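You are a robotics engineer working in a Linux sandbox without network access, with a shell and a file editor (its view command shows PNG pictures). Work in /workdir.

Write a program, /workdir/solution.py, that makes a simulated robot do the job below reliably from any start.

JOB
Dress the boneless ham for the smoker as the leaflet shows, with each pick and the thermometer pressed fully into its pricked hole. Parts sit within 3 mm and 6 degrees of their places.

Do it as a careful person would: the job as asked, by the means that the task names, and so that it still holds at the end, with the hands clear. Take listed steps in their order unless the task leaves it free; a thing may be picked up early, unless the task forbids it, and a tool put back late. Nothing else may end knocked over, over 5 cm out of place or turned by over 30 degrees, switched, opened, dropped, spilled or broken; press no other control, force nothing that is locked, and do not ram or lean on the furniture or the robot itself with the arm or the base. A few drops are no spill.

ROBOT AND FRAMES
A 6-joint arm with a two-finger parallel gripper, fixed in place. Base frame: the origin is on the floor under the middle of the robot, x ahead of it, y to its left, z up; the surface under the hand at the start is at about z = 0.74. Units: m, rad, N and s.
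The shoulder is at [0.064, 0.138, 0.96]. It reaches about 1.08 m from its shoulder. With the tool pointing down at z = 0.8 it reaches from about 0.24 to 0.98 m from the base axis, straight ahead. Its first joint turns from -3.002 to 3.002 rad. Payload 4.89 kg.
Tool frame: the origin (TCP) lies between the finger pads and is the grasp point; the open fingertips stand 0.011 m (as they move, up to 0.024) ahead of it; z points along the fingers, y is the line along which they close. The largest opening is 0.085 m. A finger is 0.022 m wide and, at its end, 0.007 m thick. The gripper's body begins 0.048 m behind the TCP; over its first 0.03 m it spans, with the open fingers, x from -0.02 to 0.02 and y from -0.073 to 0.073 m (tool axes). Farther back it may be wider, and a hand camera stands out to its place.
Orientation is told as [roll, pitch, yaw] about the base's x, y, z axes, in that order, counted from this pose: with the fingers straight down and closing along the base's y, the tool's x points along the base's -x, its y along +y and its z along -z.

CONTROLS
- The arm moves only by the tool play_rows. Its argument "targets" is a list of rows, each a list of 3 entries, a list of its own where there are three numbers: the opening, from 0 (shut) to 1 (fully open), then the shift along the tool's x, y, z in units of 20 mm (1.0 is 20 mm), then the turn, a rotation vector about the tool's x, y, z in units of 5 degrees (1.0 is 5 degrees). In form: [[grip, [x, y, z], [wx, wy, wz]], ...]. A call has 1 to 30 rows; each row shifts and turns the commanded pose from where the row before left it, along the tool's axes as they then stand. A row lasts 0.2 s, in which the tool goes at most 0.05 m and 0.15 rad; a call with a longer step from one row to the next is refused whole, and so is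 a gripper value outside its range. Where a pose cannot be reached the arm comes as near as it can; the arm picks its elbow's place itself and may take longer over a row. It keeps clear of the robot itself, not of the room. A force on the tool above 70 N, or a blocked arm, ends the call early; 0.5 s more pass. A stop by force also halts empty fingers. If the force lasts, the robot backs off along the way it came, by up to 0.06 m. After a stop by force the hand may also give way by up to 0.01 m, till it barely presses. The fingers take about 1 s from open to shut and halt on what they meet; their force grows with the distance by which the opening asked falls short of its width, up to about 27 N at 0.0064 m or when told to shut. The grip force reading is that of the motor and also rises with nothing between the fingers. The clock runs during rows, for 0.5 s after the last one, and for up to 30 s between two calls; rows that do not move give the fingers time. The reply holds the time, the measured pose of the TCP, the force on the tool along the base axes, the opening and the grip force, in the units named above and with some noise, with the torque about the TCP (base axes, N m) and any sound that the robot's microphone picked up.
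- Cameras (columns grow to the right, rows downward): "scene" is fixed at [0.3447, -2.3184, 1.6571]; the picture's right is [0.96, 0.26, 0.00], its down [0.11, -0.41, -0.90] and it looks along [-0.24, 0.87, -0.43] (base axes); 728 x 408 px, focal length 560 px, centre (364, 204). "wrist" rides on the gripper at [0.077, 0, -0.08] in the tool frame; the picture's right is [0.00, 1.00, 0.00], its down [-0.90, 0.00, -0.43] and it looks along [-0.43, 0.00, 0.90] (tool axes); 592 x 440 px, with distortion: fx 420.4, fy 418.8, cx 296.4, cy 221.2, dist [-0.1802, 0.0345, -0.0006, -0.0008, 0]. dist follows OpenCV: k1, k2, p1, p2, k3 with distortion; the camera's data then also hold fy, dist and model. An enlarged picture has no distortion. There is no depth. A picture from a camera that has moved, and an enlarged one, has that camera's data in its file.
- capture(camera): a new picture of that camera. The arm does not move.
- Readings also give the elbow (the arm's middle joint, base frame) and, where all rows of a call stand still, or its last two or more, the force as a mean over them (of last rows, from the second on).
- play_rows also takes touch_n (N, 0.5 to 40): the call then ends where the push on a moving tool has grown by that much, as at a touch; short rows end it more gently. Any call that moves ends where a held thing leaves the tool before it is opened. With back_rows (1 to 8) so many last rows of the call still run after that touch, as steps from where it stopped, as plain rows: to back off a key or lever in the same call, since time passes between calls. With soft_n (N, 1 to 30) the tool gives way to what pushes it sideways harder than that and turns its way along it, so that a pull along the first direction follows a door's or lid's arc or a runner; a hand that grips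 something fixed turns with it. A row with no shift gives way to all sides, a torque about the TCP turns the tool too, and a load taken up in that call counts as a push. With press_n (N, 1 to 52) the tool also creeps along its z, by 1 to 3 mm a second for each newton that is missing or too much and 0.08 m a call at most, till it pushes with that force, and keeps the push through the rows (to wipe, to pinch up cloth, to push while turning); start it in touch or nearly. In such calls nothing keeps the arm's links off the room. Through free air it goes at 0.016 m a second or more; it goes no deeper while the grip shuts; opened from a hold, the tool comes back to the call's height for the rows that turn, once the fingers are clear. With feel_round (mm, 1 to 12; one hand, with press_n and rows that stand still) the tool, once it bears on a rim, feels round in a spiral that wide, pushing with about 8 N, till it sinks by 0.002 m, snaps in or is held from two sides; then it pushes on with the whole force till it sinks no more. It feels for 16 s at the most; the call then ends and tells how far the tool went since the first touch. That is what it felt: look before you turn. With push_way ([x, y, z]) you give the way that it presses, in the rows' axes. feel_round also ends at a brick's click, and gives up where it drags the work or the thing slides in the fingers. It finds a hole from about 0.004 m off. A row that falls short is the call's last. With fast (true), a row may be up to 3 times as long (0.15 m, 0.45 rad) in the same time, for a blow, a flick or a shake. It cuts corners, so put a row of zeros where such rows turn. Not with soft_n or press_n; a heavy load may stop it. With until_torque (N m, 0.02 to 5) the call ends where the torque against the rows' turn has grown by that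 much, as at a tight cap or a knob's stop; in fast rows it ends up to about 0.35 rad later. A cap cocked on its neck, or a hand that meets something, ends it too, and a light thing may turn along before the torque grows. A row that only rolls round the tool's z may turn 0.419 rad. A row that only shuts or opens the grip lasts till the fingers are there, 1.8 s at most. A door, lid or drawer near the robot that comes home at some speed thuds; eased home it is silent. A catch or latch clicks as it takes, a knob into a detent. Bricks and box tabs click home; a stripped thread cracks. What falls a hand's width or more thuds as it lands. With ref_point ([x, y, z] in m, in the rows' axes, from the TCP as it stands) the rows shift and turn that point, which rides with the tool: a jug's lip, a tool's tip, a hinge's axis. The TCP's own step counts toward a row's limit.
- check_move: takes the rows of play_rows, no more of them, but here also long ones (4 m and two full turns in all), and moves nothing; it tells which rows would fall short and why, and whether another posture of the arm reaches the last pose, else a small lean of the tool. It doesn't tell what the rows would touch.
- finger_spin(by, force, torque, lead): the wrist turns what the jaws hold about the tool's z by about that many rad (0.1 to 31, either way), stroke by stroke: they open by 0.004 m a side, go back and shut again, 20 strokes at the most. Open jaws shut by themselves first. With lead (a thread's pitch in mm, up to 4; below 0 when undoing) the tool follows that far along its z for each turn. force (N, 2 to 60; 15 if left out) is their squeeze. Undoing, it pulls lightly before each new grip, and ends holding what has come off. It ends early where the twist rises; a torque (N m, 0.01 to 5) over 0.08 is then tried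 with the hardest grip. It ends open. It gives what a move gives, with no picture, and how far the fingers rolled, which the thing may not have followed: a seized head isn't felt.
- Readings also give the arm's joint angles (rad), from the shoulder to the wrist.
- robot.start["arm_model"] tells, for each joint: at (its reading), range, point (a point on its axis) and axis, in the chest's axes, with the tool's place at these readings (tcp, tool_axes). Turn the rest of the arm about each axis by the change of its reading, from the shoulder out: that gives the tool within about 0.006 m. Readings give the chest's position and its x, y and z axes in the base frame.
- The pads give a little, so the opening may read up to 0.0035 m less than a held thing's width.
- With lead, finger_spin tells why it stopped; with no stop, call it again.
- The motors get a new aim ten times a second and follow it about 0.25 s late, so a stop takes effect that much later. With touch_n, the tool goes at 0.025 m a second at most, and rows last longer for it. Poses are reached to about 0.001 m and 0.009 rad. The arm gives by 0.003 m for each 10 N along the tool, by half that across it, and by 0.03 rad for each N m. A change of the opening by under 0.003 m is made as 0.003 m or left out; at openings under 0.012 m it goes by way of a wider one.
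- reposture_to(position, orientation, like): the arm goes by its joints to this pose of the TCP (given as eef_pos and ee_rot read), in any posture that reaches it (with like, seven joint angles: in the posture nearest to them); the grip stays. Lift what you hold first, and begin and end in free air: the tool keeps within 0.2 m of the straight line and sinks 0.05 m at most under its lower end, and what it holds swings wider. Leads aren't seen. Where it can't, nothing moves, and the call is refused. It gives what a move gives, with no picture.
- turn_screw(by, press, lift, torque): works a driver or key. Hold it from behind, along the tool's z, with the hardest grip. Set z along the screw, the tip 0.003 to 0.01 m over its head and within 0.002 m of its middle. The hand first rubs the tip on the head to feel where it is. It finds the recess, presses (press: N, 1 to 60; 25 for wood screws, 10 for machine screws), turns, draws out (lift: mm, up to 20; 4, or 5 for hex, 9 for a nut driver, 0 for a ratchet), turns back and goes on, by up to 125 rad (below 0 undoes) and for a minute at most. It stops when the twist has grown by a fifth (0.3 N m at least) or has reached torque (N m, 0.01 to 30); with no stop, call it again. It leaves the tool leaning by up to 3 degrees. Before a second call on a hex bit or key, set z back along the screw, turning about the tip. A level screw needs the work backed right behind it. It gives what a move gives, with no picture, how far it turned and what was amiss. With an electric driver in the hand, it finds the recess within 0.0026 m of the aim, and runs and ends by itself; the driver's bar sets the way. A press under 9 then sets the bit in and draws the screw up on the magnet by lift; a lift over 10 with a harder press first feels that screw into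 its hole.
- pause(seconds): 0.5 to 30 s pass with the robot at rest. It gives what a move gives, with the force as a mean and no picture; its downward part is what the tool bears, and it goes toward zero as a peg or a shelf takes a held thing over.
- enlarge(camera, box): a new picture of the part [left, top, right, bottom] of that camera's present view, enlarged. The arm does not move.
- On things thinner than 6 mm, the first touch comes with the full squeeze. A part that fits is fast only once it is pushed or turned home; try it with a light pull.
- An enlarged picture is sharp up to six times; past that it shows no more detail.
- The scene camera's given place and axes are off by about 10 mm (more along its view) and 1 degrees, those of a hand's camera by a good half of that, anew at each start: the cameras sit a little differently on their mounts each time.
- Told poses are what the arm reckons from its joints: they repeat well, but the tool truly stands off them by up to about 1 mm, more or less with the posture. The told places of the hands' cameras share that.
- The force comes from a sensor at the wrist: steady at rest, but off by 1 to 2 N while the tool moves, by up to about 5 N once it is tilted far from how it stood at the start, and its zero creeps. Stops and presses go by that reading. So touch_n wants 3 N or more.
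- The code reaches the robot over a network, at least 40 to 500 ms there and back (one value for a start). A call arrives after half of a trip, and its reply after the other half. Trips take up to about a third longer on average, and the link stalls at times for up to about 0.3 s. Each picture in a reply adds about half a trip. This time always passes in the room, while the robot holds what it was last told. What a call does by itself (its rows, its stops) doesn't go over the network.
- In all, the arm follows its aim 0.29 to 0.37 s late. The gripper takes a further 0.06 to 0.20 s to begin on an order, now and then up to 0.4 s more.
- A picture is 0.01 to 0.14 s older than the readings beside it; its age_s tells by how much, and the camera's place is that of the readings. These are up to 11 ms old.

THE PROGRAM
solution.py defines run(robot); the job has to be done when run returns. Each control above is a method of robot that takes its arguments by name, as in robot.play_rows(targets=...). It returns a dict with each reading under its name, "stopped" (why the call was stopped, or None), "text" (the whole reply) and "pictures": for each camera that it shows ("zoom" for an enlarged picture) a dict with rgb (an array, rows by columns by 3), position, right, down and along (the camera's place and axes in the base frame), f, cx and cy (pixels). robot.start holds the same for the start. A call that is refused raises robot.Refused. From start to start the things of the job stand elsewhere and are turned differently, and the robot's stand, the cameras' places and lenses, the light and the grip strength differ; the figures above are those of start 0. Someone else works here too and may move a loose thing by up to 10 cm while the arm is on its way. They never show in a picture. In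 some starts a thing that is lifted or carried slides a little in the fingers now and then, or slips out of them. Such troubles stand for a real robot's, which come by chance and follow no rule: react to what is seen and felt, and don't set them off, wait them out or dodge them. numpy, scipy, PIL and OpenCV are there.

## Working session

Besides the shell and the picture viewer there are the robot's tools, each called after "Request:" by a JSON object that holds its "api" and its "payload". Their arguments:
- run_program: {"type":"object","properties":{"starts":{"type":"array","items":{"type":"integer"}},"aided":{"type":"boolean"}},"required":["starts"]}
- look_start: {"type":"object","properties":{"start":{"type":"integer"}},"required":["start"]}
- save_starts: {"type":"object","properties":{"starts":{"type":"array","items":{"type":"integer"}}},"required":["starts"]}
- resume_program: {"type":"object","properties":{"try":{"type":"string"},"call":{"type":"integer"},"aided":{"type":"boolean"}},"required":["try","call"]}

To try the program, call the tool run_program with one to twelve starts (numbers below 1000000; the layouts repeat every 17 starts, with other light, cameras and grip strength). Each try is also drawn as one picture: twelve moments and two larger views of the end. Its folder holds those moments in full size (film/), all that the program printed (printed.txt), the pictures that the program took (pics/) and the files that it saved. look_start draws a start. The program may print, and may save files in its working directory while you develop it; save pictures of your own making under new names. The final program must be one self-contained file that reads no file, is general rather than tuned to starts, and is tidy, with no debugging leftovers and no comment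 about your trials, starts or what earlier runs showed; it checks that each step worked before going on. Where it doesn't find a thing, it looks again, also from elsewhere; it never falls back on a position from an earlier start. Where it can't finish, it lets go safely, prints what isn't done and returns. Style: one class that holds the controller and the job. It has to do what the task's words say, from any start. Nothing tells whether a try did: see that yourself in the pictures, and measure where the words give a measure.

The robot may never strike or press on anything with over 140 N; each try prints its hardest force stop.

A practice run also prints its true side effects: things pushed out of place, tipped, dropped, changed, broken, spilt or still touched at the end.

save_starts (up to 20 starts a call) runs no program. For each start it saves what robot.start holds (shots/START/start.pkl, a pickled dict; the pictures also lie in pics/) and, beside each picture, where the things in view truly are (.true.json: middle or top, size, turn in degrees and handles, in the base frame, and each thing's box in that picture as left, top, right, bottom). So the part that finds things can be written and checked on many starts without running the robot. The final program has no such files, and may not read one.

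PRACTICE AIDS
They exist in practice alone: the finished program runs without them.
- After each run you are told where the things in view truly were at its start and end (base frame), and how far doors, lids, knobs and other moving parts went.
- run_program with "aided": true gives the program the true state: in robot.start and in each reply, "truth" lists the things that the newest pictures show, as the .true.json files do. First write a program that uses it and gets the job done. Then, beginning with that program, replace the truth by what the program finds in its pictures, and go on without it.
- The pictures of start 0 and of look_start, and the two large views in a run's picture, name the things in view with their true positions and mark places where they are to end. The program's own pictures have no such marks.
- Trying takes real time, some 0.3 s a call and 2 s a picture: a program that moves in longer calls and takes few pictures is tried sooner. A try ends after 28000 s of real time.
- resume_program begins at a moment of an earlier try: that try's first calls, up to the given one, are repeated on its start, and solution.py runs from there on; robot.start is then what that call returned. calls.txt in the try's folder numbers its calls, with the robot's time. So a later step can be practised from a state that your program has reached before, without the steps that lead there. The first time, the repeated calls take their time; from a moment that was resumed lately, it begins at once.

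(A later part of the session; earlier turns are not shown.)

```bash
cd /workdir && cat src/00_head.py src/10_move.py
```

```text
"""Dress the ham as the leaflet shows: four pineapple rings round the diagonal holes, a cherry
pick through each, four kumquat picks in the outer holes, then the thermometer in the middle.

Everything is found with the hand camera, which is first calibrated on the ham's pricked holes.
Lengths are in metres, angles in radians.
"""
import itertools
from types import SimpleNamespace as Record

import cv2
import numpy as np
from scipy.optimize import least_squares
from scipy.spatial import ConvexHull
from scipy.spatial.transform import Rotation

MM = 0.001
DEG = np.pi / 180
EX, EY, UP = np.eye(3)

# The hand: its axes when pointing down, its largest opening and its camera's nominal mount.
TOOL_DOWN = np.diag([-1.0, 1.0, -1.0])
WIDEST = 85 * MM
LENS = np.array([77, 0, -80]) * MM
LENS_AXES = Rotation.from_euler("YZ", [-25.5, 90], degrees=True).as_matrix()
TABLE_HEIGHT = 0.74

# The ham's holes about the middle of its top, and the leaflet's steps with the holes they use.
HAM_HOLES = np.array([[0, 0, 0], [41.5, 41.5, 0], [-41.5, 41.5, 0], [41.5, -41.5, 0],
                      [-41.5, -41.5, 0], [0, 76, 0], [83, 0, 0], [-83, 0, 0], [0, -76, 0]]) * MM
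HAM_TOP = 102 * MM
STEPS = [("ring", (1, 2, 3, 4)), ("cherry", (1, 2, 3, 4)), ("kumquat", (5, 6, 7, 8)),
         ("thermometer", (0,))]

# The carving board with its two racks and its block (x, y and z spans, z from the table).
BOARD_BOXES = np.array([[[-380, 380], [-150, 150], [-30, 12]], [[179, 211], [-109, 109], [-30, 52]],
                        [[244, 276], [-109, 109], [-30, 52]], [[317, 353], [-18, 18], [-30, 66]]]) * MM
RACK_HOLES = np.array([[x, y, 52] for x in (195, 260) for y in (-90, -30, 30, 90)]
                      + [[335, 0, 66]]) * MM

# The leaflet on its stand: width, length and slope.
LEAFLET = (0.42, 0.32, 55 * DEG)

# Parts as solids round an axis that runs from the head (fruit, dial) to the point:
# (form, from, to, radius, bore).
SHAPES = {kind: [(form, *(MM * np.array(size))) for form, *size in pieces] for kind, pieces in {
    "ring": [("rod", -5.8, 5.8, 34.5, 14.5)],
    "cherry": [("ball", -11, 11, 11, 0), ("rod", -25.3, -12, 6, 0), ("spike", 10, 46, 1.7, 0)],
    "kumquat": [("ball", -14.7, 14.7, 11, 0), ("rod", -29.3, -16, 6, 0), ("spike", 14, 50, 1.7, 0)],
    "thermometer": [("rod", -5.5, 6, 21, 0), ("rod", 6, 50, 5, 0), ("spike", 50, 100, 1.7, 0)],
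}.items()}
POINT = 6 * MM

# How far from the head's centre a part's lowest point lies when it is home, and its hole's mouth.
SEAT = {"ring": 6 * MM, "cherry": 10 * MM, "kumquat": 14 * MM, "thermometer": 50 * MM}
CROWN = {"cherry": 26 * MM, "kumquat": 30 * MM, "thermometer": 6 * MM}
KNOB_REST = {"cherry": 20 * MM, "kumquat": 24 * MM}
PICKS = ("cherry", "kumquat")

# Where parts can be gripped: (name, place on the axis, width, skews of the jaws, reluctance).
PICK_SKEWS = (0, -10, 10, -22, 22, -35, 35)
GRIPS = {"ring": [("head", 0, 69.5, (0,), 0)],
         "cherry": [("head", 0, 22, PICK_SKEWS, 0), ("knob", -20, 12, (0,), 2), ("stick", 26, 3.4, (0,), 4),
                    ("ends", 10, 71, (-90, -80, 80, 90), 4)],
         "kumquat": [("head", 0, 22, PICK_SKEWS, 0), ("knob", -24, 12, (0,), 2), ("stick", 29, 3.4, (0,), 4),
                     ("ends", 10, 79, (-90, -80, 80, 90), 4)],
         "thermometer": [("head", 0, 42, (0,), 0), ("stem", 24, 10, (0,), 1), ("stem", 36, 10, (0,), 2)]}

# What a grip is good for: to set the part in, to turn it in the jaws first, or only to move it.
PLACE, PIVOT, LAY_DOWN = range(3)

# The gap that counts as free air, the overlap that only brushes a loose part, and the way in to a grip.
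FAR, BRUSH, HOVER = 30 * MM, 1.5 * MM, 65 * MM


def unit(v):
    return v / np.maximum(np.linalg.norm(v, axis=-1, keepdims=True), 1e-12)


def turn(vector):
    return Rotation.from_rotvec(vector).as_matrix()


def angle_between(a, b):
    return float(np.arccos(np.clip(a @ b, -1, 1)))


def shortest_turn(a, b):
    return turn(unit(np.cross(a, b)) * angle_between(a, b))


def heading(yaw, dip=0.0):
    """Unit vectors with this bearing that point this far below the level."""
    yaw, dip = np.broadcast_arrays(yaw, dip)
    return np.stack([np.cos(yaw) * np.cos(dip), np.sin(yaw) * np.cos(dip), -np.sin(dip)], -1)


def bearing(v):
    return np.arctan2(v[..., 1], v[..., 0])


def across(axis):
    """Two unit vectors square to the axis and to each other; the first is level if it can be."""
    first = unit(np.cross(axis, UP if abs(axis[2]) < 0.99 else EX))
    return first, np.cross(axis, first)


def hand_axes(yaw, pitch=0.0):
    return turn(np.multiply.outer(yaw, UP)) @ turn(np.multiply.outer(pitch, EY)) @ TOOL_DOWN


def ramp(values, low, high):
    return np.clip((values - low) / (high - low), 0, 1)


def box_corners(spans):
    return np.array(list(itertools.product(*spans)), float)


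def hull_planes(points):
    return np.unique(ConvexHull(points).equations.round(7), axis=0).astype(np.float32)


def convex_solid(points):
    return Record(planes=hull_planes(points), low=points.min(0), high=points.max(0))


def gap_to(planes, points):
    """How far points are outside a convex solid, at least (below zero: inside)."""
    return (points @ planes[:, :3].T + planes[:, 3]).max(-1)


def ray_entry(planes, origin, rays):
    """Where rays enter a convex solid, in multiples of their length; infinite where they miss."""
    rate = rays @ planes[:, :3].T
    rate[np.abs(rate) < 1e-9] = 1e-9
    meet = -(planes[:, :3] @ origin + planes[:, 3]).astype(np.float32) / rate
    near = np.where(rate < 0, meet, -np.inf).max(-1)
    far = np.where(rate > 0, meet, np.inf).min(-1)
    return np.where((near < far) & (near > 0), near, np.inf)


def finger_reach(opening):
    """How far the fingertips stand ahead of the TCP; they swing on links of 57.5 mm."""
    return np.sqrt((57.5 * MM) ** 2 - (opening / 2 - 5.7 * MM) ** 2) - 33 * MM


def hand_blocks(opening):
    """The hand as eight-cornered blocks in tool axes: pads first, then fingers, links and body."""
    half, tip = opening / 2 / MM, finger_reach(opening) / MM
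    knuckle = (61 + 0.1 * half, -66 - 0.55 * half)

    def prism(depth, quad):
        return np.array([[x, y, z] for x in (-depth, depth) for y, z in quad])

    one_side = [prism(11, [(half, tip - 38), (half, tip), (half + 6.8, tip - 38), (half + 6.8, tip)]),
                prism(10, [(half + 6, tip - 38), (half + 6, tip - 6), (half + 12.7, tip - 38),
                           (half + 12, tip - 6)]),
                prism(13.5, [(half + 1, tip - 50), (half + 1, tip - 37), (half + 31, tip - 55),
                             (half + 27, tip - 43)]),
                prism(17, [(7, -80), (half + 1, tip - 48), knuckle, (half + 31, tip - 53)])]
    blocks = [block * [1, side, 1] for block in one_side for side in (1, -1)]
    blocks += [prism(20, [(-43, -105), (-22, -49), (43, -105), (22, -49)]),
               box_corners([(-36, 36), (-36, 36), (-190, -103)]),
               box_corners([(-54, -31), (-14, 14), (-121, -83)]),
               np.array([[x, y, z] for y in (-14, 14)
                         for x, z in [(37, -118), (86, -80), (37, -126), (100, -108)]]),
               np.array([[x, y, z] for y in (-14, 14)
                         for x, z in [(63, -92), (86, -80), (74, -116), (100, -104)]])]
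    return [block * MM for block in blocks]


def block_skin(corners, spacing):
    """Points spread over the faces of an eight-cornered block."""
    cube = corners.reshape(2, 2, 2, 3)
    counts = [int(np.linalg.norm(np.diff(cube, axis=k), axis=-1).max() / spacing) + 2 for k in range(3)]
    grid = box_corners([np.linspace(0, 1, n) for n in counts])
    grid = grid[((grid == 0) | (grid == 1)).any(1)]
    share = np.stack([1 - grid, grid], -1)
    return np.einsum("ni,nj,nk,ijkd->nd", share[:, 0], share[:, 1], share[:, 2], cube)


def part_length(part):
    """From the centre of a part's head to its far end."""
    return SHAPES[part.kind][-1][2]


def part_tip(part):
    return part.at + part_length(part) * part.axis


def moved(part, at, axes):
    return Record(kind=part.kind, at=at + axes @ part.at, axis=axes @ part.axis)


def part_gap(part, points):
    """About how far points are outside a part (below zero: inside)."""
    offset = points - part.at
    along = offset @ part.axis
    out = np.sqrt(np.maximum((offset ** 2).sum(-1) - along ** 2, 0))
    gaps = []
    for form, low, high, radius, bore in SHAPES[part.kind]:
        middle, half = (low + high) / 2, (high - low) / 2
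        if form == "ball":
            gaps.append((np.hypot((along - middle) / half, out / radius) - 1) * radius)
        else:
            if form == "spike":
                radius = radius * np.minimum((high - along) / POINT, 1)
            side = np.maximum(out - radius, bore - out) if bore else out - radius
            gaps.append(np.maximum(side, np.abs(along - middle) - half))
    return np.min(gaps, 0)


def part_skin(part, spacing=3 * MM):
    """Points spread over a part's surface."""
    first, second = across(part.axis)
    points = []
    for form, low, high, radius, bore in SHAPES[part.kind]:
        for share in np.linspace(-1, 1, int((high - low) / spacing) + 2):
            r = radius * np.sqrt(1 - share ** 2) if form == "ball" else radius
            radii = np.arange(r, bore, -2 * spacing) if abs(share) == 1 and r else [r]
            for r in radii:
                angle = np.linspace(0, 2 * np.pi, int(2 * np.pi * r / spacing) + 1, endpoint=False)[:, None]
                points.append(part.axis * ((low + high) + share * (high - low)) / 2
                              + r * (np.cos(angle) * first + np.sin(angle) * second))
    return part.at + np.vstack(points)


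def part_outline(part, eye):
    """Points on the edges that a part shows to this eye, and their normals."""
    axis = part.axis
    first, second = across(axis)
    toward = eye - part.at - axis * ((eye - part.at) @ axis)
    found = []
    for form, low, high, radius, bore in SHAPES[part.kind]:
        if form == "ball":
            stretch = radius * np.eye(3) + ((high - low) / 2 - radius) * np.outer(axis, axis)
            seen_from = np.linalg.solve(stretch, eye - part.at)
            far = np.linalg.norm(seen_from)
            one, two = across(seen_from / far)
            angle = np.linspace(0, 2 * np.pi, 48, endpoint=False)[:, None]
            limb = seen_from / far ** 2 + np.sqrt(1 - far ** -2) * (np.cos(angle) * one + np.sin(angle) * two)
            found.append((limb @ stretch, (np.cos(angle) * two - np.sin(angle) * one) @ stretch))
            continue
        lean = radius / max(np.linalg.norm(toward), 1e-9)
        for side in (1, -1) if lean < 1 else ():
            out = lean * unit(toward) + side * np.sqrt(1 - lean ** 2) * np.cross(axis, unit(toward))
            along = np.arange(low + MM, high - (POINT if form == "spike" else MM), 1.6 * MM)[:, None]
            found.append((along * axis + radius * out, np.tile(axis, (len(along), 1))))
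            if form == "spike":
                share = np.linspace(0.3, 0.85, 6)[:, None]
                found.append((high * axis + share * (radius * out - POINT * axis),
                              np.tile(POINT * axis - radius * out, (len(share), 1))))
        if form == "rod":
            for along, r in itertools.product((low, high), (radius, bore) if bore else (radius,)):
                angle = np.linspace(0, 2 * np.pi, int(12 + r / (0.6 * MM)), endpoint=False)[:, None]
                found.append((along * axis + r * (np.cos(angle) * first + np.sin(angle) * second),
                              np.cos(angle) * second - np.sin(angle) * first))
    offsets, tangents = (np.vstack(x) for x in zip(*found))
    points = part.at + offsets
    rays = unit(eye - points)
    steps = np.r_[0.7, 1.5, 2.5, 4:30:2, 30:112:4][:, None, None] * MM
    shown = part_gap(part, points + steps * rays).min(0) > -0.15 * MM
    return points[shown], unit(np.cross(tangents, rays))[shown]


def overlaps(part, kind, centre):
    """Whether a head of this kind at this centre would be the same thing as the part, or inside it."""
    if part.kind == kind:
        return np.linalg.norm(part.at - centre) < {"ring": 10, "thermometer": 40}.get(kind, 15) * MM
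    return kind != "ring" and part_gap(part, centre) < 2 * MM


def gaps_to(things, points):
    """The least gap, up to FAR, between each row of points and these solids or parts."""
    flat = points.reshape(-1, 3)
    gaps = np.full(len(flat), FAR, np.float32)
    least, most = flat.min(0) - FAR, flat.max(0) + FAR
    for thing in things:
        solid = hasattr(thing, "planes")
        ends = [thing.low, thing.high] if solid else [thing.at, part_tip(thing)]
        rim = 0 if solid else 35 * MM
        low, high = np.min(ends, 0) - rim, np.max(ends, 0) + rim
        if (low < most).all() and (high > least).all():
            near = np.flatnonzero(flat[:, 2] < high[2] + FAR)
            near = near[((flat[near] > low - FAR) & (flat[near] < high + FAR)).all(1)]
            gaps[near] = np.minimum(gaps[near], gap_to(thing.planes, flat[near]) if solid
                                    else part_gap(thing, flat[near]))
    return gaps.reshape(points.shape[:-1]).min(-1)


def crowding(fixed, loose, own):
    """The cost of the hand's gaps to fixed things, to other parts and to the part that it is after."""
    cost = np.maximum(4 - fixed / MM, 0) ** 2 / 5 + np.clip(4 - loose / MM, 0, 6) * 0.6 + 8 * (loose < -BRUSH)
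    return np.where((fixed > MM) & (own > MM), cost, np.inf)


def carried(at, axes, points):
    """Points given in tool axes, for each of many poses of the tool."""
    return (at[:, None] + points @ axes.transpose(0, 2, 1)).astype(np.float32)


def climb(score, start, spread, rng, count=600, rounds=6):
    """Random search from a start, narrowing round the best tries; gives the best and its score."""
    middle, spread = np.array(start, float), np.array(spread, float)
    for _ in range(rounds):
        tries = middle + spread * rng.standard_normal((count, len(middle)))
        tries[0] = middle
        scores = score(tries)
        order = np.argsort(-scores)[:count // 25]
        middle, spread = tries[order[0]], np.maximum(tries[order].std(0), 0.35 * spread)
    return middle, float(scores[order[0]])


def spaced(scored, least, apart):
    """The (place, score) pairs over a least score, best first, without those close to a better one."""
    kept = []
    for at, score in sorted(scored, key=lambda pair: -pair[1]):
        if score > least and all(np.linalg.norm(at - other) > apart for other, _ in kept):
            kept.append((at, score))
    return kept


class Trouble(Exception):
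    """A step did not go as planned."""


class HamDresser:
    """The controller and the job."""

    def __init__(self, robot):
        self.robot = robot
        self.rng = np.random.default_rng(0)
        self.read(robot.start)
        self.learn_arm(robot.start)
        self.aim, self.aim_axes, self.asked = self.at, self.axes, WIDEST
        self.mount, self.told_shift, self.lens_axes = np.zeros(6), np.zeros(3), np.eye(3)
        self.wood = None
        self.hands = {}
        self.solids = {}
        self.loose = []
        self.home = {}
        self.held = None
        self.tries = self.setbacks = self.surveys = 0

    # ---------------------------------------------------------------- the arm and the hand

    def read(self, reply):
        self.at = np.array(reply["eef_pos"], float)
        self.axes = Rotation.from_euler("xyz", reply["ee_rot"]).as_matrix() @ TOOL_DOWN
        self.force = np.array(reply["ft_force"], float)
        self.opening = reply["grip_width"]
        self.squeeze = reply["finger_force"]
        self.stopped = reply["stopped"]
        self.snapped = "snap" in reply["text"]

    def learn_arm(self, start):
        """Takes the arm's link lengths and joint ranges from its model."""
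        model = start["arm_model"]
        point, axis = np.array(model["point"]), np.array(model["axis"])
        upper, fore = np.linalg.norm(np.cross(point[[3, 4]] - point[[1, 3]], axis[1]), axis=1)
        self.arm = Record(pivot=np.array(start["chest position"]) + point[0] @ np.array(start["chest axes"]),
                          offset=(point[5] - point[0]) @ axis[1], upper=upper, fore=fore,
                          wrist=abs((point[6] - point[5]) @ axis[5]), tool=(model["tcp"] - point[5]) @ axis[6],
                          most_roll=model["range"][6][1], most_bend=model["range"][3][1])

    def posture(self, at, way):
        """Where the arm's joints stand with the TCP at this place and the fingers pointing this way."""
        arm = self.arm
        wrist = at - arm.tool * way
        flat = wrist - arm.pivot
        radius = np.hypot(flat[..., 0], flat[..., 1])
        pan = np.arctan2(flat[..., 1], flat[..., 0]) - np.arcsin(np.minimum(arm.offset / radius, 1))
        ahead, side = heading(pan), heading(pan + np.pi / 2)
        link = unit(np.cross(way, side))
        knuckle = wrist - arm.wrist * link
        out, high = ((knuckle - arm.pivot) * ahead).sum(-1), (knuckle - arm.pivot)[..., 2]
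        span = np.hypot(out, high)
        bend = np.arccos(np.clip((span ** 2 - arm.upper ** 2 - arm.fore ** 2) / (2 * arm.upper * arm.fore), -1, 1))
        lift = np.arctan2(high, out) + np.arctan2(arm.fore * np.sin(bend), arm.upper + arm.fore * np.cos(bend))
        elbow, cuff = arm.pivot + arm.upper * heading(pan, -lift), knuckle - arm.offset * side
        return Record(joints=np.stack([wrist, knuckle, (knuckle + cuff) / 2, cuff, (3 * cuff + elbow) / 4], -2), link=link,
                      reachable=(radius > arm.offset + 0.08) & (out > 0.05) & (bend > 0.4)
                      & (bend < arm.most_bend - 0.15))

    def roll_of(self, at, axes):
        """The angle of the arm's last joint at these poses."""
        link = self.posture(at, axes[..., 2]).link
        return np.arctan2((link * axes[..., 1]).sum(-1), -(link * axes[..., 0]).sum(-1))

    def reachable(self, at, axes):
        """Which poses the arm can take, with its wrist clear of the fixed things."""
        posture = self.posture(at, axes[..., 2])
        good = posture.reachable & (np.abs(self.roll_of(at, axes)) < self.arm.most_roll - 0.08)
        for solid in self.solids.values():
            good &= gap_to(solid.planes, posture.joints).min(-1) > 75 * MM
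        return good

    def hand_model(self, opening):
        """The hand's blocks as planes, and points on them, sparse and dense."""
        key = round(opening / MM)
        if key not in self.hands:
            blocks = hand_blocks(key * MM)
            spacings = np.array([3] * 4 + [6] * 2 + [8] * 3 + [14, 9, 9, 9]) * MM
            sparse, dense = (np.vstack([block_skin(block, scale * spacing) for block, spacing in zip(blocks, spacings)])
                             for scale in (4, 1))
            self.hands[key] = Record(planes=[hull_planes(block) for block in blocks], sparse=sparse, dense=dense)
        return self.hands[key]

    def obstacles(self, loose=True):
        return [*self.solids.values(), *self.home.values(), *(self.loose if loose else [])]

    def clearance(self, at, axes, opening=None):
        """The least gap at each pose between anything known and the hand, as it is or empty at this opening."""
        skin = self.hand_model(max(self.opening, self.asked) if opening is None else opening).dense
        if self.held and opening is None:
            skin = np.vstack([skin, part_skin(self.held)])
        return gaps_to(self.obstacles(), carried(at, axes, skin))

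    def play(self, places, axes, **options):
        """Takes the tool through these poses, one a row; tells whether it got to the end."""
        for first in range(0, len(places), 30):
            rows = []
            for at, now in zip(places[first:first + 30], axes[first:first + 30]):
                spin = Rotation.from_matrix(self.aim_axes.T @ now).as_rotvec()
                rows.append([float(self.asked / WIDEST), ((at - self.aim) @ self.aim_axes / (20 * MM)).tolist(),
                             (spin / (5 * DEG)).tolist()])
                self.aim, self.aim_axes = at, now
            self.read(self.robot.play_rows(targets=rows, **options))
            if self.stopped or np.linalg.norm(self.at - self.aim) > 3 * MM + 0.4 * MM * np.linalg.norm(self.force):
                self.aim, self.aim_axes = self.at, self.axes
                return False
        return True

    def settle(self):
        """Comes to rest in free air, and counts further moves from where the tool then is."""
        self.read(self.robot.pause(seconds=0.5))
        self.aim, self.aim_axes = self.at, self.axes

    def line(self, at, axes=None, step=20 * MM):
        """Poses on a straight line from the present aim."""
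        spin = np.zeros(3) if axes is None else Rotation.from_matrix(self.aim_axes.T @ axes).as_rotvec()
        count = int(max(np.linalg.norm(at - self.aim) / step, np.linalg.norm(spin) / 0.1)) + 1
        shares = np.arange(1, count + 1)[:, None] / count
        return self.aim + shares * (at - self.aim), self.aim_axes @ turn(shares * spin)

    def move(self, at, axes=None, step=20 * MM):
        """A straight move that is not meant to meet anything."""
        self.move_along(*self.line(at, axes, step))

    def feel(self, at, axes=None, force=6.0, step=5 * MM):
        """A slow straight move that ends at a touch; tells whether it met nothing."""
        return self.play(*self.line(at, axes, step), touch_n=force)

    def lift(self, way=UP, height=HOVER):
        """Draws the hand straight back, slowly at first."""
        rises = np.r_[2, 5, 9, 15, 24:height / MM - 5:12, height / MM][:, None] * MM
        self.move_along(self.aim + rises * way, np.tile(self.aim_axes, (len(rises), 1, 1)))

    def move_along(self, places, axes):
        if not self.play([*places, places[-1], places[-1]], [*axes, axes[-1], axes[-1]]):
            if self.stopped or np.linalg.norm(self.at - places[-1]) > 15 * MM:
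                raise Trouble(self.stopped or "the arm fell short")

        self.asked = float(np.clip(opening, 0, WIDEST))
        for _ in range(3):
            if self.play([self.aim] * 2, [self.aim_axes] * 2):
                return

    def swing(self, start, end):
        """Poses on an arc round the arm's foot, with the last joint turning within its range."""
        flat = np.array([start[0], end[0]]) - self.arm.pivot
        ends = np.c_[np.hypot(flat[:, 0], flat[:, 1]), np.arctan2(flat[:, 1], flat[:, 0]), flat[:, 2],
                     [self.roll_of(*start), self.roll_of(*end)], [start[1][:, 2], end[1][:, 2]]]

        def poses(shares):
            values = ends[0] + shares[:, None] * (ends[1] - ends[0])
            at = self.arm.pivot + values[:, :1] * heading(values[:, 1]) + values[:, 2:3] * UP
            way = unit(values[:, 4:])
            link = self.posture(at, way).link
            x = -np.cos(values[:, 3:4]) * link - np.sin(values[:, 3:4]) * np.cross(way, link)
            return at, np.stack([x, np.cross(way, x), way], -1)

        fine = np.linspace(0, 1, 60)
        at, axes = poses(fine)
        spins = Rotation.from_matrix(axes[:-1].transpose(0, 2, 1) @ axes[1:]).magnitude()
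        rows = np.r_[0, np.cumsum(np.maximum(np.linalg.norm(np.diff(at, axis=0), axis=1) / 0.045, spins / 0.135) + 1e-6)]
        return poses(np.interp(np.linspace(0, rows[-1], int(rows[-1]) + 2)[1:], rows, fine))

    def route(self, at, axes, top):
        """Poses that lead up to this height, round and down to a pose; or directly there if no height is given."""
        if top is None:
            return self.swing((self.aim, self.aim_axes), (at, axes))
        places, turns = self.swing((np.r_[self.aim[:2], top], self.aim_axes), (np.r_[at[:2], top], axes))
        rises = np.linspace(self.aim[2], top, int((top - self.aim[2]) / 0.04) + 2)
        sinks = np.linspace(top, at[2], int((top - at[2]) / 0.03) + 2)
        rises = [np.r_[self.aim[:2], z] for z in [*rises[1:], top]] if top > self.aim[2] + MM else []
        sinks = [np.r_[at[:2], z] for z in sinks] if top > at[2] + MM else []
        return (np.array([*rises, *places, *sinks]),
                np.array([*[self.aim_axes] * len(rises), *turns, *[axes] * len(sinks)]))

    def travel(self, at, axes):
        """Goes to a pose in free air, on as high a way as it takes to stay clear."""
        wanted = self.clearance(np.array([self.aim, at]), np.array([self.aim_axes, axes])).min() - 2 * MM
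        level = max(self.aim[2], at[2])
        tops = [None] * bool(wanted > 25 * MM) + [level + rise for rise in (0, 0.03, 0.06, 0.1, 0.15, 0.2)]
        routes = []
        for top in tops:
            places, turns = self.route(at, axes, top)
            between = (places + np.vstack([self.aim, places[:-1]])) / 2
            gap = min(self.clearance(places, turns).min(), self.clearance(between, turns).min())
            within_reach = self.posture(places, turns[..., 2]).reachable.all()
            routes.append((gap >= min(wanted, 5 * MM), within_reach, gap, places, turns))
            if gap >= wanted and within_reach:
                break
        clear, _, _, places, turns = max(routes, key=lambda route: route[:3])
        if not clear:
            raise Trouble("there is no clear way for the arm")
        self.move_along(places, turns)
```

```bash
cd /workdir && cat src/40_plan.py src/50_job.py
```

```text
    # ---------------------------------------------------------------- planning

    def grip_choices(self, part):
        """All the ways to set the jaws on a part, with what each is good for and its cost in free air."""
        first, second = across(part.axis)
        steep = abs(part.axis[2]) > 0.8
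        rolls = np.arange(0, 360, 15) if steep else np.add.outer((0, 180), (0, -15, 15, -30, 30)).ravel()
        tilts = (0, -12, 12) if part.kind == "ring" else (0, -15, 15, -30, 30, -40, 40, -50, 50)
        columns = []
        for name, station, width, skews, reluctance in GRIPS[part.kind]:
            roll, skew, tilt, shift, depth, spare = box_corners(
                [rolls * DEG, np.array(skews) * DEG, np.array(tilts) * DEG, np.array([0, -4, 4, -7, 7]) * MM,
                 np.array([3, 6, 9]) * MM, np.array([14, 8, 4]) * MM]).T
            jaws = (np.cos(skew)[:, None] * (np.cos(roll)[:, None] * first + np.sin(roll)[:, None] * second)
                    + np.sin(skew)[:, None] * part.axis)
            back = unit(UP - jaws * jaws[:, 2:])
            way = -np.cos(tilt)[:, None] * back + np.sin(tilt)[:, None] * np.cross(back, jaws)
            axes = np.stack([np.cross(jaws, way), jaws, way], -1)
            at = (part.at + station * MM * part.axis + shift[:, None] * axes[..., 0]
                  + (depth - finger_reach(width * MM))[:, None] * way)
            ahead, _, along = (part.axis @ axes).T
            lean = np.arctan2(ahead, along)
            square = (name == "head") & (np.abs(skew) < 11 * DEG)
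            direct = square & ((lean > 15 * DEG) & (lean < 48 * DEG) | (part.kind == "ring"))
            pivot = square & (lean > 15 * DEG) & (lean < 117 * DEG) & (part.kind in PICKS)
            use = np.select([direct, pivot], [PLACE, PIVOT], LAY_DOWN)
            cost = (reluctance + np.choose(use, [0, 1, 4]) + 3 * np.abs(skew) + 0.6 * np.abs(tilt)
                    + 2 * np.abs(jaws[:, 2]) + np.abs(shift) / (6 * MM) + np.abs(depth - 7 * MM) / (6 * MM)
                    + ((14 * MM - spare) / (8 * MM)) ** 2 + direct * (part.kind != "ring") * 2 * np.abs(lean - 30 * DEG)
                    + 0.15 * np.abs(self.roll_of(at, axes)) + 0.25 * self.setbacks * self.rng.random(len(at)))
            keep = np.abs(jaws[:, 2]) < 0.55
            columns.append([x[keep] for x in (cost, at, axes, back, use, np.full(len(at), width * MM),
                                              np.full(len(at), station * MM),
                                              np.minimum(width * MM + spare, WIDEST))])
        return Record(**dict(zip(("cost", "at", "axes", "back", "use", "width", "station", "opening"),
                                 map(np.concatenate, zip(*columns)))))

    def plan_grip(self, part, most=np.inf):
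        """The cheapest grip on a part that the hand has room for, or None."""
        choices = self.grip_choices(part)
        fixed, others = self.obstacles(loose=False), [other for other in self.loose if other is not part]
        tips = np.stack([np.stack([x + 0 * choices.width, side * (choices.opening / 2 + out),
                                   finger_reach(choices.opening)], -1)
                         for x in (-11 * MM, 11 * MM) for side in (1, -1) for out in (0, 6.8 * MM)], 1)
        possible = np.flatnonzero((choices.cost < most) & (gaps_to(fixed, carried(choices.at, choices.axes, tips)) > MM))
        possible = possible[self.reachable(choices.at[possible], choices.axes[possible])]
        possible = possible[np.argsort(choices.cost[possible])]
        best = None
        for first in range(0, len(possible), 200):
            batch = possible[first:first + 200]
            if choices.cost[batch[0]] >= most:
                break
            bound = choices.cost[batch].copy()
            for opening in np.unique(choices.opening[batch]):
                rows = choices.opening[batch] == opening
                skin = carried(choices.at[batch[rows]], choices.axes[batch[rows]], self.hand_model(opening).sparse)
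                bound[rows] += crowding(gaps_to(fixed, skin), gaps_to(others, skin), gaps_to([part], skin))
            for number in np.argsort(bound):
                if bound[number] >= most:
                    break
                grip = Record(**{name: values[batch[number]] for name, values in vars(choices).items()})
                self.weigh_grip(grip, part, fixed, others)
                if grip.cost < most:
                    best, most = grip, grip.cost - 0.3
        return best

    def weigh_grip(self, grip, part, fixed, others):
        """Adds to a grip's cost for what its way in and out comes close to, and notes a part in the way."""
        rises = np.array([0, 5, 12, 22, 35, 50, 65])[:, None] * MM * grip.back
        axes = np.tile(grip.axes, (len(rises), 1, 1))
        open_hand = carried(grip.at + rises, axes, self.hand_model(grip.opening).dense).reshape(1, -1, 3)
        shut_hand = carried(grip.at[None], axes[:1], self.hand_model(grip.width).dense)
        hand = np.hstack([open_hand, shut_hand])
        lifted = gaps_to(fixed, (part_skin(part) + rises[:, None]).astype(np.float32))
        gaps = [gaps_to([other], hand)[0] for other in others] + [FAR]
        grip.blocker = others[int(np.argmin(gaps))] if min(gaps) < -BRUSH else None
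        grip.cost += (crowding(gaps_to(fixed, hand)[0], min(gaps), gaps_to([part], open_hand)[0])
                      + max(min(lifted[0], 0) - lifted.min(), 0) / (1.5 * MM))
        if not self.reachable(grip.at + rises[-1], grip.axes):
            grip.cost = np.inf

    def plan_pivot(self):
        """Poses that rest the held pick's knob on an edge and swing the hand round the fruit."""
        held, dip = self.held, 25 * DEG
        start = np.arctan2(held.axis[0], held.axis[2])
        knob = KNOB_REST[held.kind]
        edges = [(self.on_board(*BOARD_BOXES[3, :2].mean(1) + 18 * MM * heading(yaw)[:2], BOARD_BOXES[3, 2, 1]), yaw)
                 for yaw in np.arange(4) * np.pi / 2]
        edges += [(self.on_board(BOARD_BOXES[rack, 0, side], y, BOARD_BOXES[rack, 2, 1]), np.pi * (1 - side))
                  for rack, side in ((1, 0), (2, 1)) for y in (-0.07, 0, 0.07)]
        plans = []
        for (edge, yaw), end in itertools.product(edges, np.array([30, 38, 46]) * DEG):
            yaw, leans = yaw + self.board[2], np.linspace(start, end, 14)
            centre = edge + knob * heading(yaw, dip) + 6 * MM * heading(yaw, dip - np.pi / 2)
            ahead, way = heading(yaw, dip + leans - np.pi / 2), heading(yaw, dip + leans)
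            axes = np.stack([ahead, np.cross(way, ahead), way], -1)
            at = centre - axes @ held.at
            if self.reachable(at, axes).all():
                resting = part_skin(Record(kind=held.kind, at=centre, axis=heading(yaw, dip)))
                hand = carried(at[::-3], axes[::-3], self.hand_model(self.opening).dense)
                gap = gaps_to(self.obstacles(loose=False), hand).min()
                room = min(gaps_to(self.loose, hand).min(), gaps_to(self.loose, resting[None])[0])
                if gap > 1.5 * MM and room > 3 * MM:
                    cost = (end / (8 * DEG) + max(4 - gap / MM, 0) + max(15 - room / MM, 0) / 5
                            + 0.3 * abs(self.roll_of(at[0], axes[0])) + 2 * np.linalg.norm(at[0] - self.at))
                    plans.append((cost, (at, axes)))
        return min(plans, key=lambda plan: plan[0])[1] if plans else None

    def plan_placing(self, centre):
        """The hand's axes in which it can best hold its part upright with the head at this centre."""
        held = self.held
        axes = turn(np.arange(0, 360, 7.5)[:, None] * DEG * UP) @ shortest_turn(TOOL_DOWN @ held.axis, -UP) @ TOOL_DOWN
        at = centre - axes @ held.at
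        gap = np.minimum(self.clearance(at, axes, self.opening), self.clearance(at, axes, self.release_opening()))
        cost = (np.maximum(8 - gap / MM, 0) + 0.3 * np.abs(self.roll_of(at, axes) - self.roll_of(self.aim, self.aim_axes))
                + 2 * np.maximum(np.abs(self.roll_of(at, axes)) - 2.4, 0))
        good = self.reachable(at, axes) & self.reachable(at + 0.06 * UP, axes) & (gap > MM)
        if not good.any():
            raise Trouble(f"the hand has no room to set the {held.kind} in")
        return axes[np.where(good, cost, np.inf).argmin()]

    def release_opening(self):
        return min(self.opening + 11 * MM, WIDEST)

    def plan_lay_down(self):
        """A pose from which to let go of the held part so that it comes to lie in the open."""
        held = self.held
        spots = self.placed(self.board, box_corners([(-0.33, -0.29, -0.25, -0.21), (-0.09, -0.045, 0, 0.045, 0.09), (0.012,)]))
        spots = np.vstack([spots, self.placed(self.board, box_corners([(-0.46, 0.46), (-0.12, -0.04, 0.04), (0,)]))])
        yaw, pitch = box_corners([np.arange(0, 360, 20) * DEG, np.arange(-60, 61, 10) * DEG]).T
        axes = hand_axes(yaw, pitch)
        lowest = [(points @ axes[:, 2].T).min(0) for points in
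                  (part_skin(held), self.hand_model(self.opening).dense - MM * UP)]
        height = MM - np.minimum(lowest[0], lowest[1] - 1.5 * MM)
        middle = held.at + held.axis * part_length(held) / 4
        fall = height + axes[:, 2] @ held.at - SHAPES[held.kind][0][3] * (held.kind != "ring")
        slope = np.abs(axes[:, 2] @ held.axis)
        unease = fall / (5 * MM) + 3 * (1 - slope if held.kind == "ring" else slope) + np.abs(pitch)
        room = np.min([np.full(len(spots), 0.1)] + [part_gap(other, spots) for other in self.loose], 0)
        cost = unease + 40 * (0.1 - room[:, None]) + 3 * np.linalg.norm(spots - self.on_board(-0.26, 0), axis=1)[:, None]
        at = spots[:, None] + height[:, None] * UP - (axes @ middle) * [1, 1, 0]
        axes = np.broadcast_to(axes, (*cost.shape, 3, 3))
        cost = cost + 0.3 * np.abs(self.roll_of(at, axes)) + 0.3 * self.rng.random(cost.shape)
        cost[~(self.reachable(at, axes) & self.reachable(at + 0.06 * UP, axes))] = np.inf
        clear = []
        for flat in np.argsort(cost, axis=None)[:1500]:
            pose = at.reshape(-1, 3)[flat], axes.reshape(-1, 3, 3)[flat]
            hand = carried(pose[0][None], pose[1][None], self.hand_model(self.release_opening()).dense)
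            lying = moved(held, *pose)
            walls = [solid for name, solid in self.solids.items() if name not in ("table", "board")] + self.loose
            if (cost.flat[flat] < np.inf and gaps_to(self.obstacles(), hand)[0] > MM and gaps_to(walls, hand)[0] > 8 * MM
                    and gaps_to(walls, part_skin(lying)[None])[0] > 15 * MM):
                regrip = self.plan_grip(lying, most=5)
                clear.append(pose)
                if regrip and regrip.use != LAY_DOWN:
                    return pose
                if len(clear) > 30:
                    break
        if not clear:
            raise Trouble(f"there is no room to lay the {held.kind} down")
        return clear[0]

    # ---------------------------------------------------------------- handling the parts

    def holding(self):
        return self.opening > self.asked + 0.8 * MM and self.squeeze > 1.5

    def close_jaws(self, width):
        """Closes step by step, till the jaws hold the soft part without crushing it."""
        for short in np.array([0, 3.3, 6.6]) * MM:
            self.set_grip(width - short)
            if self.holding() and self.squeeze > 2.5:
                return

    def take(self, part, grip, views):
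        """Picks a part up, after a last look that it still lies as it did."""
        self.asked = grip.opening
        self.travel(grip.at + HOVER * grip.back, grip.axes)
        view = self.picture()
        alone = self.fit_edges([view], part, 2 * MM, 2 * MM, unit(part.at - view.at))
        if alone.quality < 0.45 * part.quality or np.linalg.norm(alone.at - part.at) > 2.5 * MM:
            raise Trouble(f"the {part.kind} has moved")
        at = grip.at + (self.fit_edges([*views, view], part, 1.5 * MM).at - part.at) * [1, 1, 0]
        if not self.feel(at, grip.axes) and np.linalg.norm(self.at - at) > 2.5 * MM:
            self.lift(grip.back)
            raise Trouble(f"the fingers met something on the way to the {part.kind}")
        reached = self.at
        self.close_jaws(grip.width)
        if not self.holding() or abs(self.opening - grip.width) > 6 * MM:
            self.set_grip(grip.opening)
            self.lift(grip.back)
            raise Trouble(f"the jaws missed the {part.kind}")
        self.loose = [other for other in self.loose if other is not part]
        self.held = moved(part, (at - reached - grip.at) @ grip.axes, grip.axes.T)
        self.held.at[1] = -grip.station * self.held.axis[1]
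        self.lift(grip.back)
        self.check_held()

    def check_held(self):
        if not self.holding():
            kind, self.held = self.held.kind, None
            raise Trouble(f"the {kind} slipped out of the fingers")

    def let_go(self):
        part = moved(self.held, self.at, self.axes)
        self.set_grip(self.release_opening())
        self.held = None
        self.lift()
        return part

    def lay_down(self):
        at, axes = self.plan_lay_down()
        self.travel(at + 40 * MM * UP, axes)
        self.check_held()
        self.feel(at, axes, force=4.0)
        self.loose.append(self.let_go())

    def pivot(self):
        """Turns the held pick in the jaws, till it points nearly along the fingers."""
        plan = self.plan_pivot()
        if plan is None:
            raise Trouble("there is no free edge to turn the pick on")
        at, axes = plan
        self.travel(at[0] + 20 * MM * UP, axes[0])
        self.check_held()
        self.play([*self.line(at[0], step=4 * MM)[0][:-1], *at], [*self.line(at[0], axes[0], 4 * MM)[1][:-1], *axes], touch_n=12.0)
        swing = Rotation.from_matrix(axes[0].T @ self.axes).as_rotvec()[1]
        self.held.axis = turn(-swing * EY) @ self.held.axis
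        self.lift(height=40 * MM)
        self.check_held()
        if self.held.axis[2] < np.cos(50 * DEG):
            raise Trouble("the hand met something while it turned the pick")

    def bring_over(self, centre, height):
        """Holds the part upright this high over a centre, measures it there, and gives the pose for the centre."""
        for slack in np.array([3, 2, 2]) * MM:
            axes = self.plan_placing(centre)
            self.travel(centre + height * UP - axes @ self.held.at, axes)
            self.check_held()
            before = self.held
            if self.measure_held(slack) < 0.3:
                raise Trouble(f"the {before.kind} can't be made out in the hand")
            if np.linalg.norm(part_tip(self.held) - part_tip(before)) < 6 * MM:
                break
        axes = shortest_turn(axes @ self.held.axis, -UP) @ axes
        return centre - axes @ self.held.at, axes

    def go_exactly(self, at, axes):
        """Goes to a pose, and counts the next move from where the tool has truly come to rest."""
        self.move(at, axes, step=8 * MM)
        self.aim = self.at

    def set_ring(self, hole):
        at, axes = self.bring_over(self.holes[hole] + SEAT["ring"] * UP, 35 * MM)
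        self.go_exactly(at + 4 * MM * UP, axes)
        self.feel(at, force=4.0, step=MM)
        return self.let_go()

    def stick_in(self, hole):
        """Sets the held pick or thermometer part way into its hole, and lets it sink."""
        depth = 18 * MM if self.held.kind in PICKS else 35 * MM
        at, axes = self.bring_over(self.holes[hole] + (part_length(self.held) - depth) * UP, depth + 20 * MM)
        sight = unit((axes @ (part_tip(self.held) - LENS)) * [1, 1, 0])
        for along, aside in np.array([(0, 0), (2.5, 0), (-2.5, 0), (0, 2.5), (0, -2.5), (4.5, 0), (-4.5, 0)]) * MM:
            aim = at + along * sight + aside * np.cross(UP, sight)
            self.go_exactly(aim + (depth + 4 * MM) * UP, axes)
            if self.feel(aim + (depth - 6 * MM) * UP, force=3.5, step=MM):
                self.feel(aim, force=5.0, step=2 * MM)
            if self.at[2] < aim[2] + depth - 9 * MM:
                return self.let_go()
            self.move(aim + (depth + 4 * MM) * UP)
            self.check_held()
        self.move(self.aim + 30 * MM * UP)
        raise Trouble(f"the {self.held.kind} did not find its hole")

    def press_home(self, part, hole):
        """Presses a standing pick or thermometer down with the closed fingertips, till it sits."""
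        seated = Record(kind=part.kind, at=self.holes[hole] + SEAT[part.kind] * UP, axis=-UP)
        top = seated.at + (finger_reach(0) + CROWN[part.kind]) * UP
        axes = hand_axes(np.arange(0, 360, 10) * DEG)
        at = np.tile(top, (len(axes), 1))
        self.loose = [other for other in self.loose if other is not part]
        cost = (np.maximum(10 - self.clearance(at, axes, 0.0) / MM, 0)
                + np.abs(self.roll_of(at, axes) - self.roll_of(self.aim, self.aim_axes)))
        axes = axes[np.where(self.reachable(at, axes), cost, np.inf).argmin()]
        self.loose.append(part)
        proud = max(part.at[2] - seated.at[2], 0)
        self.asked = 0.0
        self.travel(top + (proud + 15 * MM) * UP, axes)
        self.set_grip(0)
        self.go_exactly(top + (proud + 4 * MM) * UP, axes)
        for force in (17.0, 10.0):
            self.feel(top - 14 * MM * UP, force=force, step=1.2 * MM)
            if self.snapped:
                break
        pressed, sunk = self.force[2] > 8 or self.snapped, self.at[2] - top[2]
        self.lift(height=proud + 40 * MM)
        if not pressed or sunk > 3 * MM:
            raise Trouble(f"the {part.kind} did not go home")
        self.loose.pop()
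        self.home[part.kind, hole] = seated

    # ---------------------------------------------------------------- the job

    def hole_reached(self, part, holes):
        """The hole that a ring lies neatly round, or that a pick or the thermometer stands in."""
        for hole in holes:
            off = part.at - self.holes[hole] - SEAT[part.kind] * UP
            if part.kind == "ring":
                if np.linalg.norm(off[:2]) < 1.8 * MM and abs(off[2]) < 4 * MM and part.axis[2] < -0.995:
                    return hole
            elif self.hole_under(part) == hole and off[2] > -6 * MM:
                return hole
        return None

    def choose_part(self, kind):
        """The loose part of this kind that is easiest to pick up, or one that is in its way."""
        parts = [part for part in self.loose if part.kind == kind]
        on_ham = [part for part in self.loose if part.at[2] > self.ham.at[2] and np.linalg.norm(part.at - self.ham.at) < 0.14]
        if on_ham:
            return on_ham[0]
        if not parts:
            raise Trouble(f"no loose {kind} is to be seen")
        best, most = parts[self.rng.integers(len(parts))], np.inf
        for part in parts:
            grip = self.plan_grip(part, most)
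            if grip:
                best, most = grip.blocker or part, grip.cost - 0.3
        return best

    def advance(self, kind, holes):
        """Brings one part of this kind to one of these holes, or at least nearer to that."""
        part, views = self.examine(self.choose_part(kind))
        if part.kind != kind or self.hole_reached(part, holes) is None:
            grip = self.plan_grip(part)
            if grip is None:
                raise Trouble(f"the hand has no room to grip the {part.kind}")
            self.take(part, grip, views)
            if part.kind != kind or grip.use == LAY_DOWN:
                return self.lay_down()
            if grip.use == PIVOT:
                self.pivot()
            part = self.set_ring(holes[0]) if kind == "ring" else self.stick_in(holes[0])
            part = self.find_released(part, holes[0])
        hole = self.hole_reached(part, holes)
        if hole is None:
            raise Trouble(f"the {kind} did not stay at its hole")
        if kind == "ring":
            self.loose = [other for other in self.loose if other is not part]
            self.home[kind, hole] = part
        else:
            self.press_home(part, hole)
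        self.setbacks = 0

    def recover(self):
        """Frees the hand and looks the work place over anew."""
        self.settle()
        self.lift(height=30 * MM)
        if self.held and self.holding():
            return self.lay_down()
        self.held = None
        self.asked = WIDEST
        self.survey()

    def missing(self, kind, holes):
        return [hole for hole in holes if (kind, hole) not in self.home]

    def do_steps(self):
        """Works through the leaflet in its order, checking the ham after each step."""
        trouble = None
        while self.tries < 60 and self.setbacks < 8:
            try:
                if trouble:
                    self.recover()
                    trouble = None
                kind, holes = next((step for step in STEPS if self.missing(*step)), STEPS[-1])
                self.tries += 1
                if self.missing(kind, holes):
                    self.advance(kind, self.missing(kind, holes))
                if not self.missing(kind, holes):
                    self.inspect()
                    if not any(self.missing(*step) for step in STEPS):
                        return
            except Trouble as new:
                trouble = new
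                self.setbacks += 1
                print(f"Trying again: {new}.")
        raise Trouble("too many tries have failed")

    def withdraw(self):
        """Lays down what is still held and takes the hand clear of the work."""
        try:
            if self.held:
                self.lay_down()
            self.move(np.r_[self.aim[:2], max(self.aim[2], TABLE_HEIGHT + 0.27)])
        except (Trouble, self.robot.Refused) as trouble:
            print(f"The hand could not withdraw: {trouble}.")
        self.set_grip(WIDEST)

    def dress(self):
        try:
            self.find_work_place()
            self.do_steps()
            print("The ham is dressed.")
        except (Trouble, self.robot.Refused) as trouble:
            left = ", ".join(f"{len(self.missing(*step))} x {step[0]}" for step in STEPS if self.missing(*step))
            print(f"Not done ({trouble}). Still to be placed: {left}.")
        self.withdraw()


def run(robot):
    HamDresser(robot).dress()
```

```bash
cd /workdir && cat runs/014_start11/log.txt | cut -c1-220
```

```text
28 board q 1.8
28 found ['ri1.8', 'ri1.8', 'ri1.8', 'ri1.8', 'ch1.6', 'ch1.6', 'ch1.6', 'ch1.5', 'ku1.7', 'ku1.7', 'ku1.7', 'ku1.2', 'th1.5'] table 740.4
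28 == advance cherry [1, 2, 3, 4] t=42
34 examine cherry q0.79 m1.57 err [ 0.3 -0.2  0.3] dtilt 1 tilt 101 moved [0.6 0.2 0.8]
34 take cherry cost 1.3 P w 22 open 36 lean 102 ay 0.00 tilt 0 
37   feel 6.0 True [-0.1 -0.2  0.5] F [-0.2  0.1  0.8]
38   grip 22.0 -> 22.4 f 0.1
39   grip 18.7 -> 21.3 f 5.2
40   held w 21.3 asked 18.7 f 5.9
40 pivot
45 measure q 0.73 lean 30 dat [-0.5 -0.1 -0.3] dtip [-0.4  0.5 -0.4] err [ 1.8  0.2 -0.8] dtilt -7 tilt 8
46   exact [-0.7 -0.4 -0.1]
47   stop: stopped in row 9: the force on the tool changed by F [ 1.5 -1.4 -0.3]
47   feel 3.5 False [-0.2  0.1  4.7] F [ 1.5 -1.4 -0.3]
49   exact [ 0.4  0.8 -0.4]
50   stop: stopped in row 9: the force on the tool changed by F [ 1.3 -1.4  0.6]
50   feel 3.5 False [ 0.4 -0.5  4.5] F [ 1.3 -1.4  0.6]
52   exact [-0.1  0.5 -0.8]
53   stop: stopped in row 10: the force on the tool changed b F [ 1.7 -0.8  0. ]
53   feel 3.5 False [0.7 0.6 4.2] F [ 1.7 -0.8  0. ]
55   exact [-0.4 -0.4 -0.1]
56   stop: stopped in row 9: the force on the tool changed by F [ 1.2 -0.9  0.5]
56   feel 3.5 False [-0.   0.2  4.1] F [ 1.2 -0.9  0.5]
58   exact [-0.5  0.7 -0.1]
59   stop: stopped in row 9: the force on the tool changed by F [ 1.6 -0.7  0.2]
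59   feel 3.5 False [ 0.3 -0.8  3.9] F [ 1.6 -0.7  0.2]
61   exact [-0.7  0.5  0.1]
62   stop: stopped in row 10: the force on the tool changed b F [ 2.4 -0.9  0.4]
62   feel 3.5 False [0.1 0.1 3.7] F [ 2.4 -0.9  0.4]
64   exact [-0.2  0.  -0.4]
65   stop: stopped in row 10: the force on the tool changed b F [ 1.3 -0.9  0.4]
65   feel 3.5 False [0.2 0.1 3.6] F [ 1.3 -0.9  0.4]
67 Trying again: the cherry did not find its hole.
69 lay down
70   stop: stopped in row 21: the arm was blocked; the comman F [3.6 0.5 0.1]
70 Trying again: stopped in row 21: the arm was blocked; the commanded pose is now the measured one.
72 lay down
73   stop: stopped in row 3: the arm was blocked; the command F [3.3 0.5 0.7]
73 Trying again: stopped in row 3: the arm was blocked; the commanded pose is now the measured one.
75   stop: stopped in row 7: the arm was blocked (forearm on  F [3.9 0.8 0.4]
75 Trying again: stopped in row 7: the arm was blocked (forearm on something outside); the commanded pose is now the measured one.
77   stop: stopped in row 5: the arm was blocked; the command F [3.5 0.5 0.5]
77 Trying again: stopped in row 5: the arm was blocked; the commanded pose is now the measured one.
79   stop: stopped in row 6: the arm was blocked (forearm on  F [3.8 0.5 0.6]
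79 Trying again: stopped in row 6: the arm was blocked (forearm on something outside); the commanded pose is now the measured one.
81   stop: stopped in row 6: the arm was blocked (forearm on  F [4.2 0.5 0.3]
81 Trying again: stopped in row 6: the arm was blocked (forearm on something outside); the commanded pose is now the measured one.
81 Traceback (most recent call last):
  File "solution.py", line 1677, in run
    try: s.dress()
         ~~~~~~~^^
  File "solution.py", line 1580, in dress
    self.do_steps()
    ~~~~~~~~~~~~~^^
  File "solution.py", line 1652, in do_steps
    STEPS[:] = mine + rest; s.n_mine = len(mine); HamDresser.do_steps(s)
                                                  ~~~~~~~~~~~~~~~~~~~^^^
  File "solution.py", line 1551, in do_steps
    self.recover()
    ~~~~~~~~~~~~^^
  File "solution.py", line 1648, in recover
    if s.troubles > MAXT: raise Abort()
                          ^^^^^^^^^^^^^
<run_path>.Abort

81 end t=168 real 235 cpu 25
```

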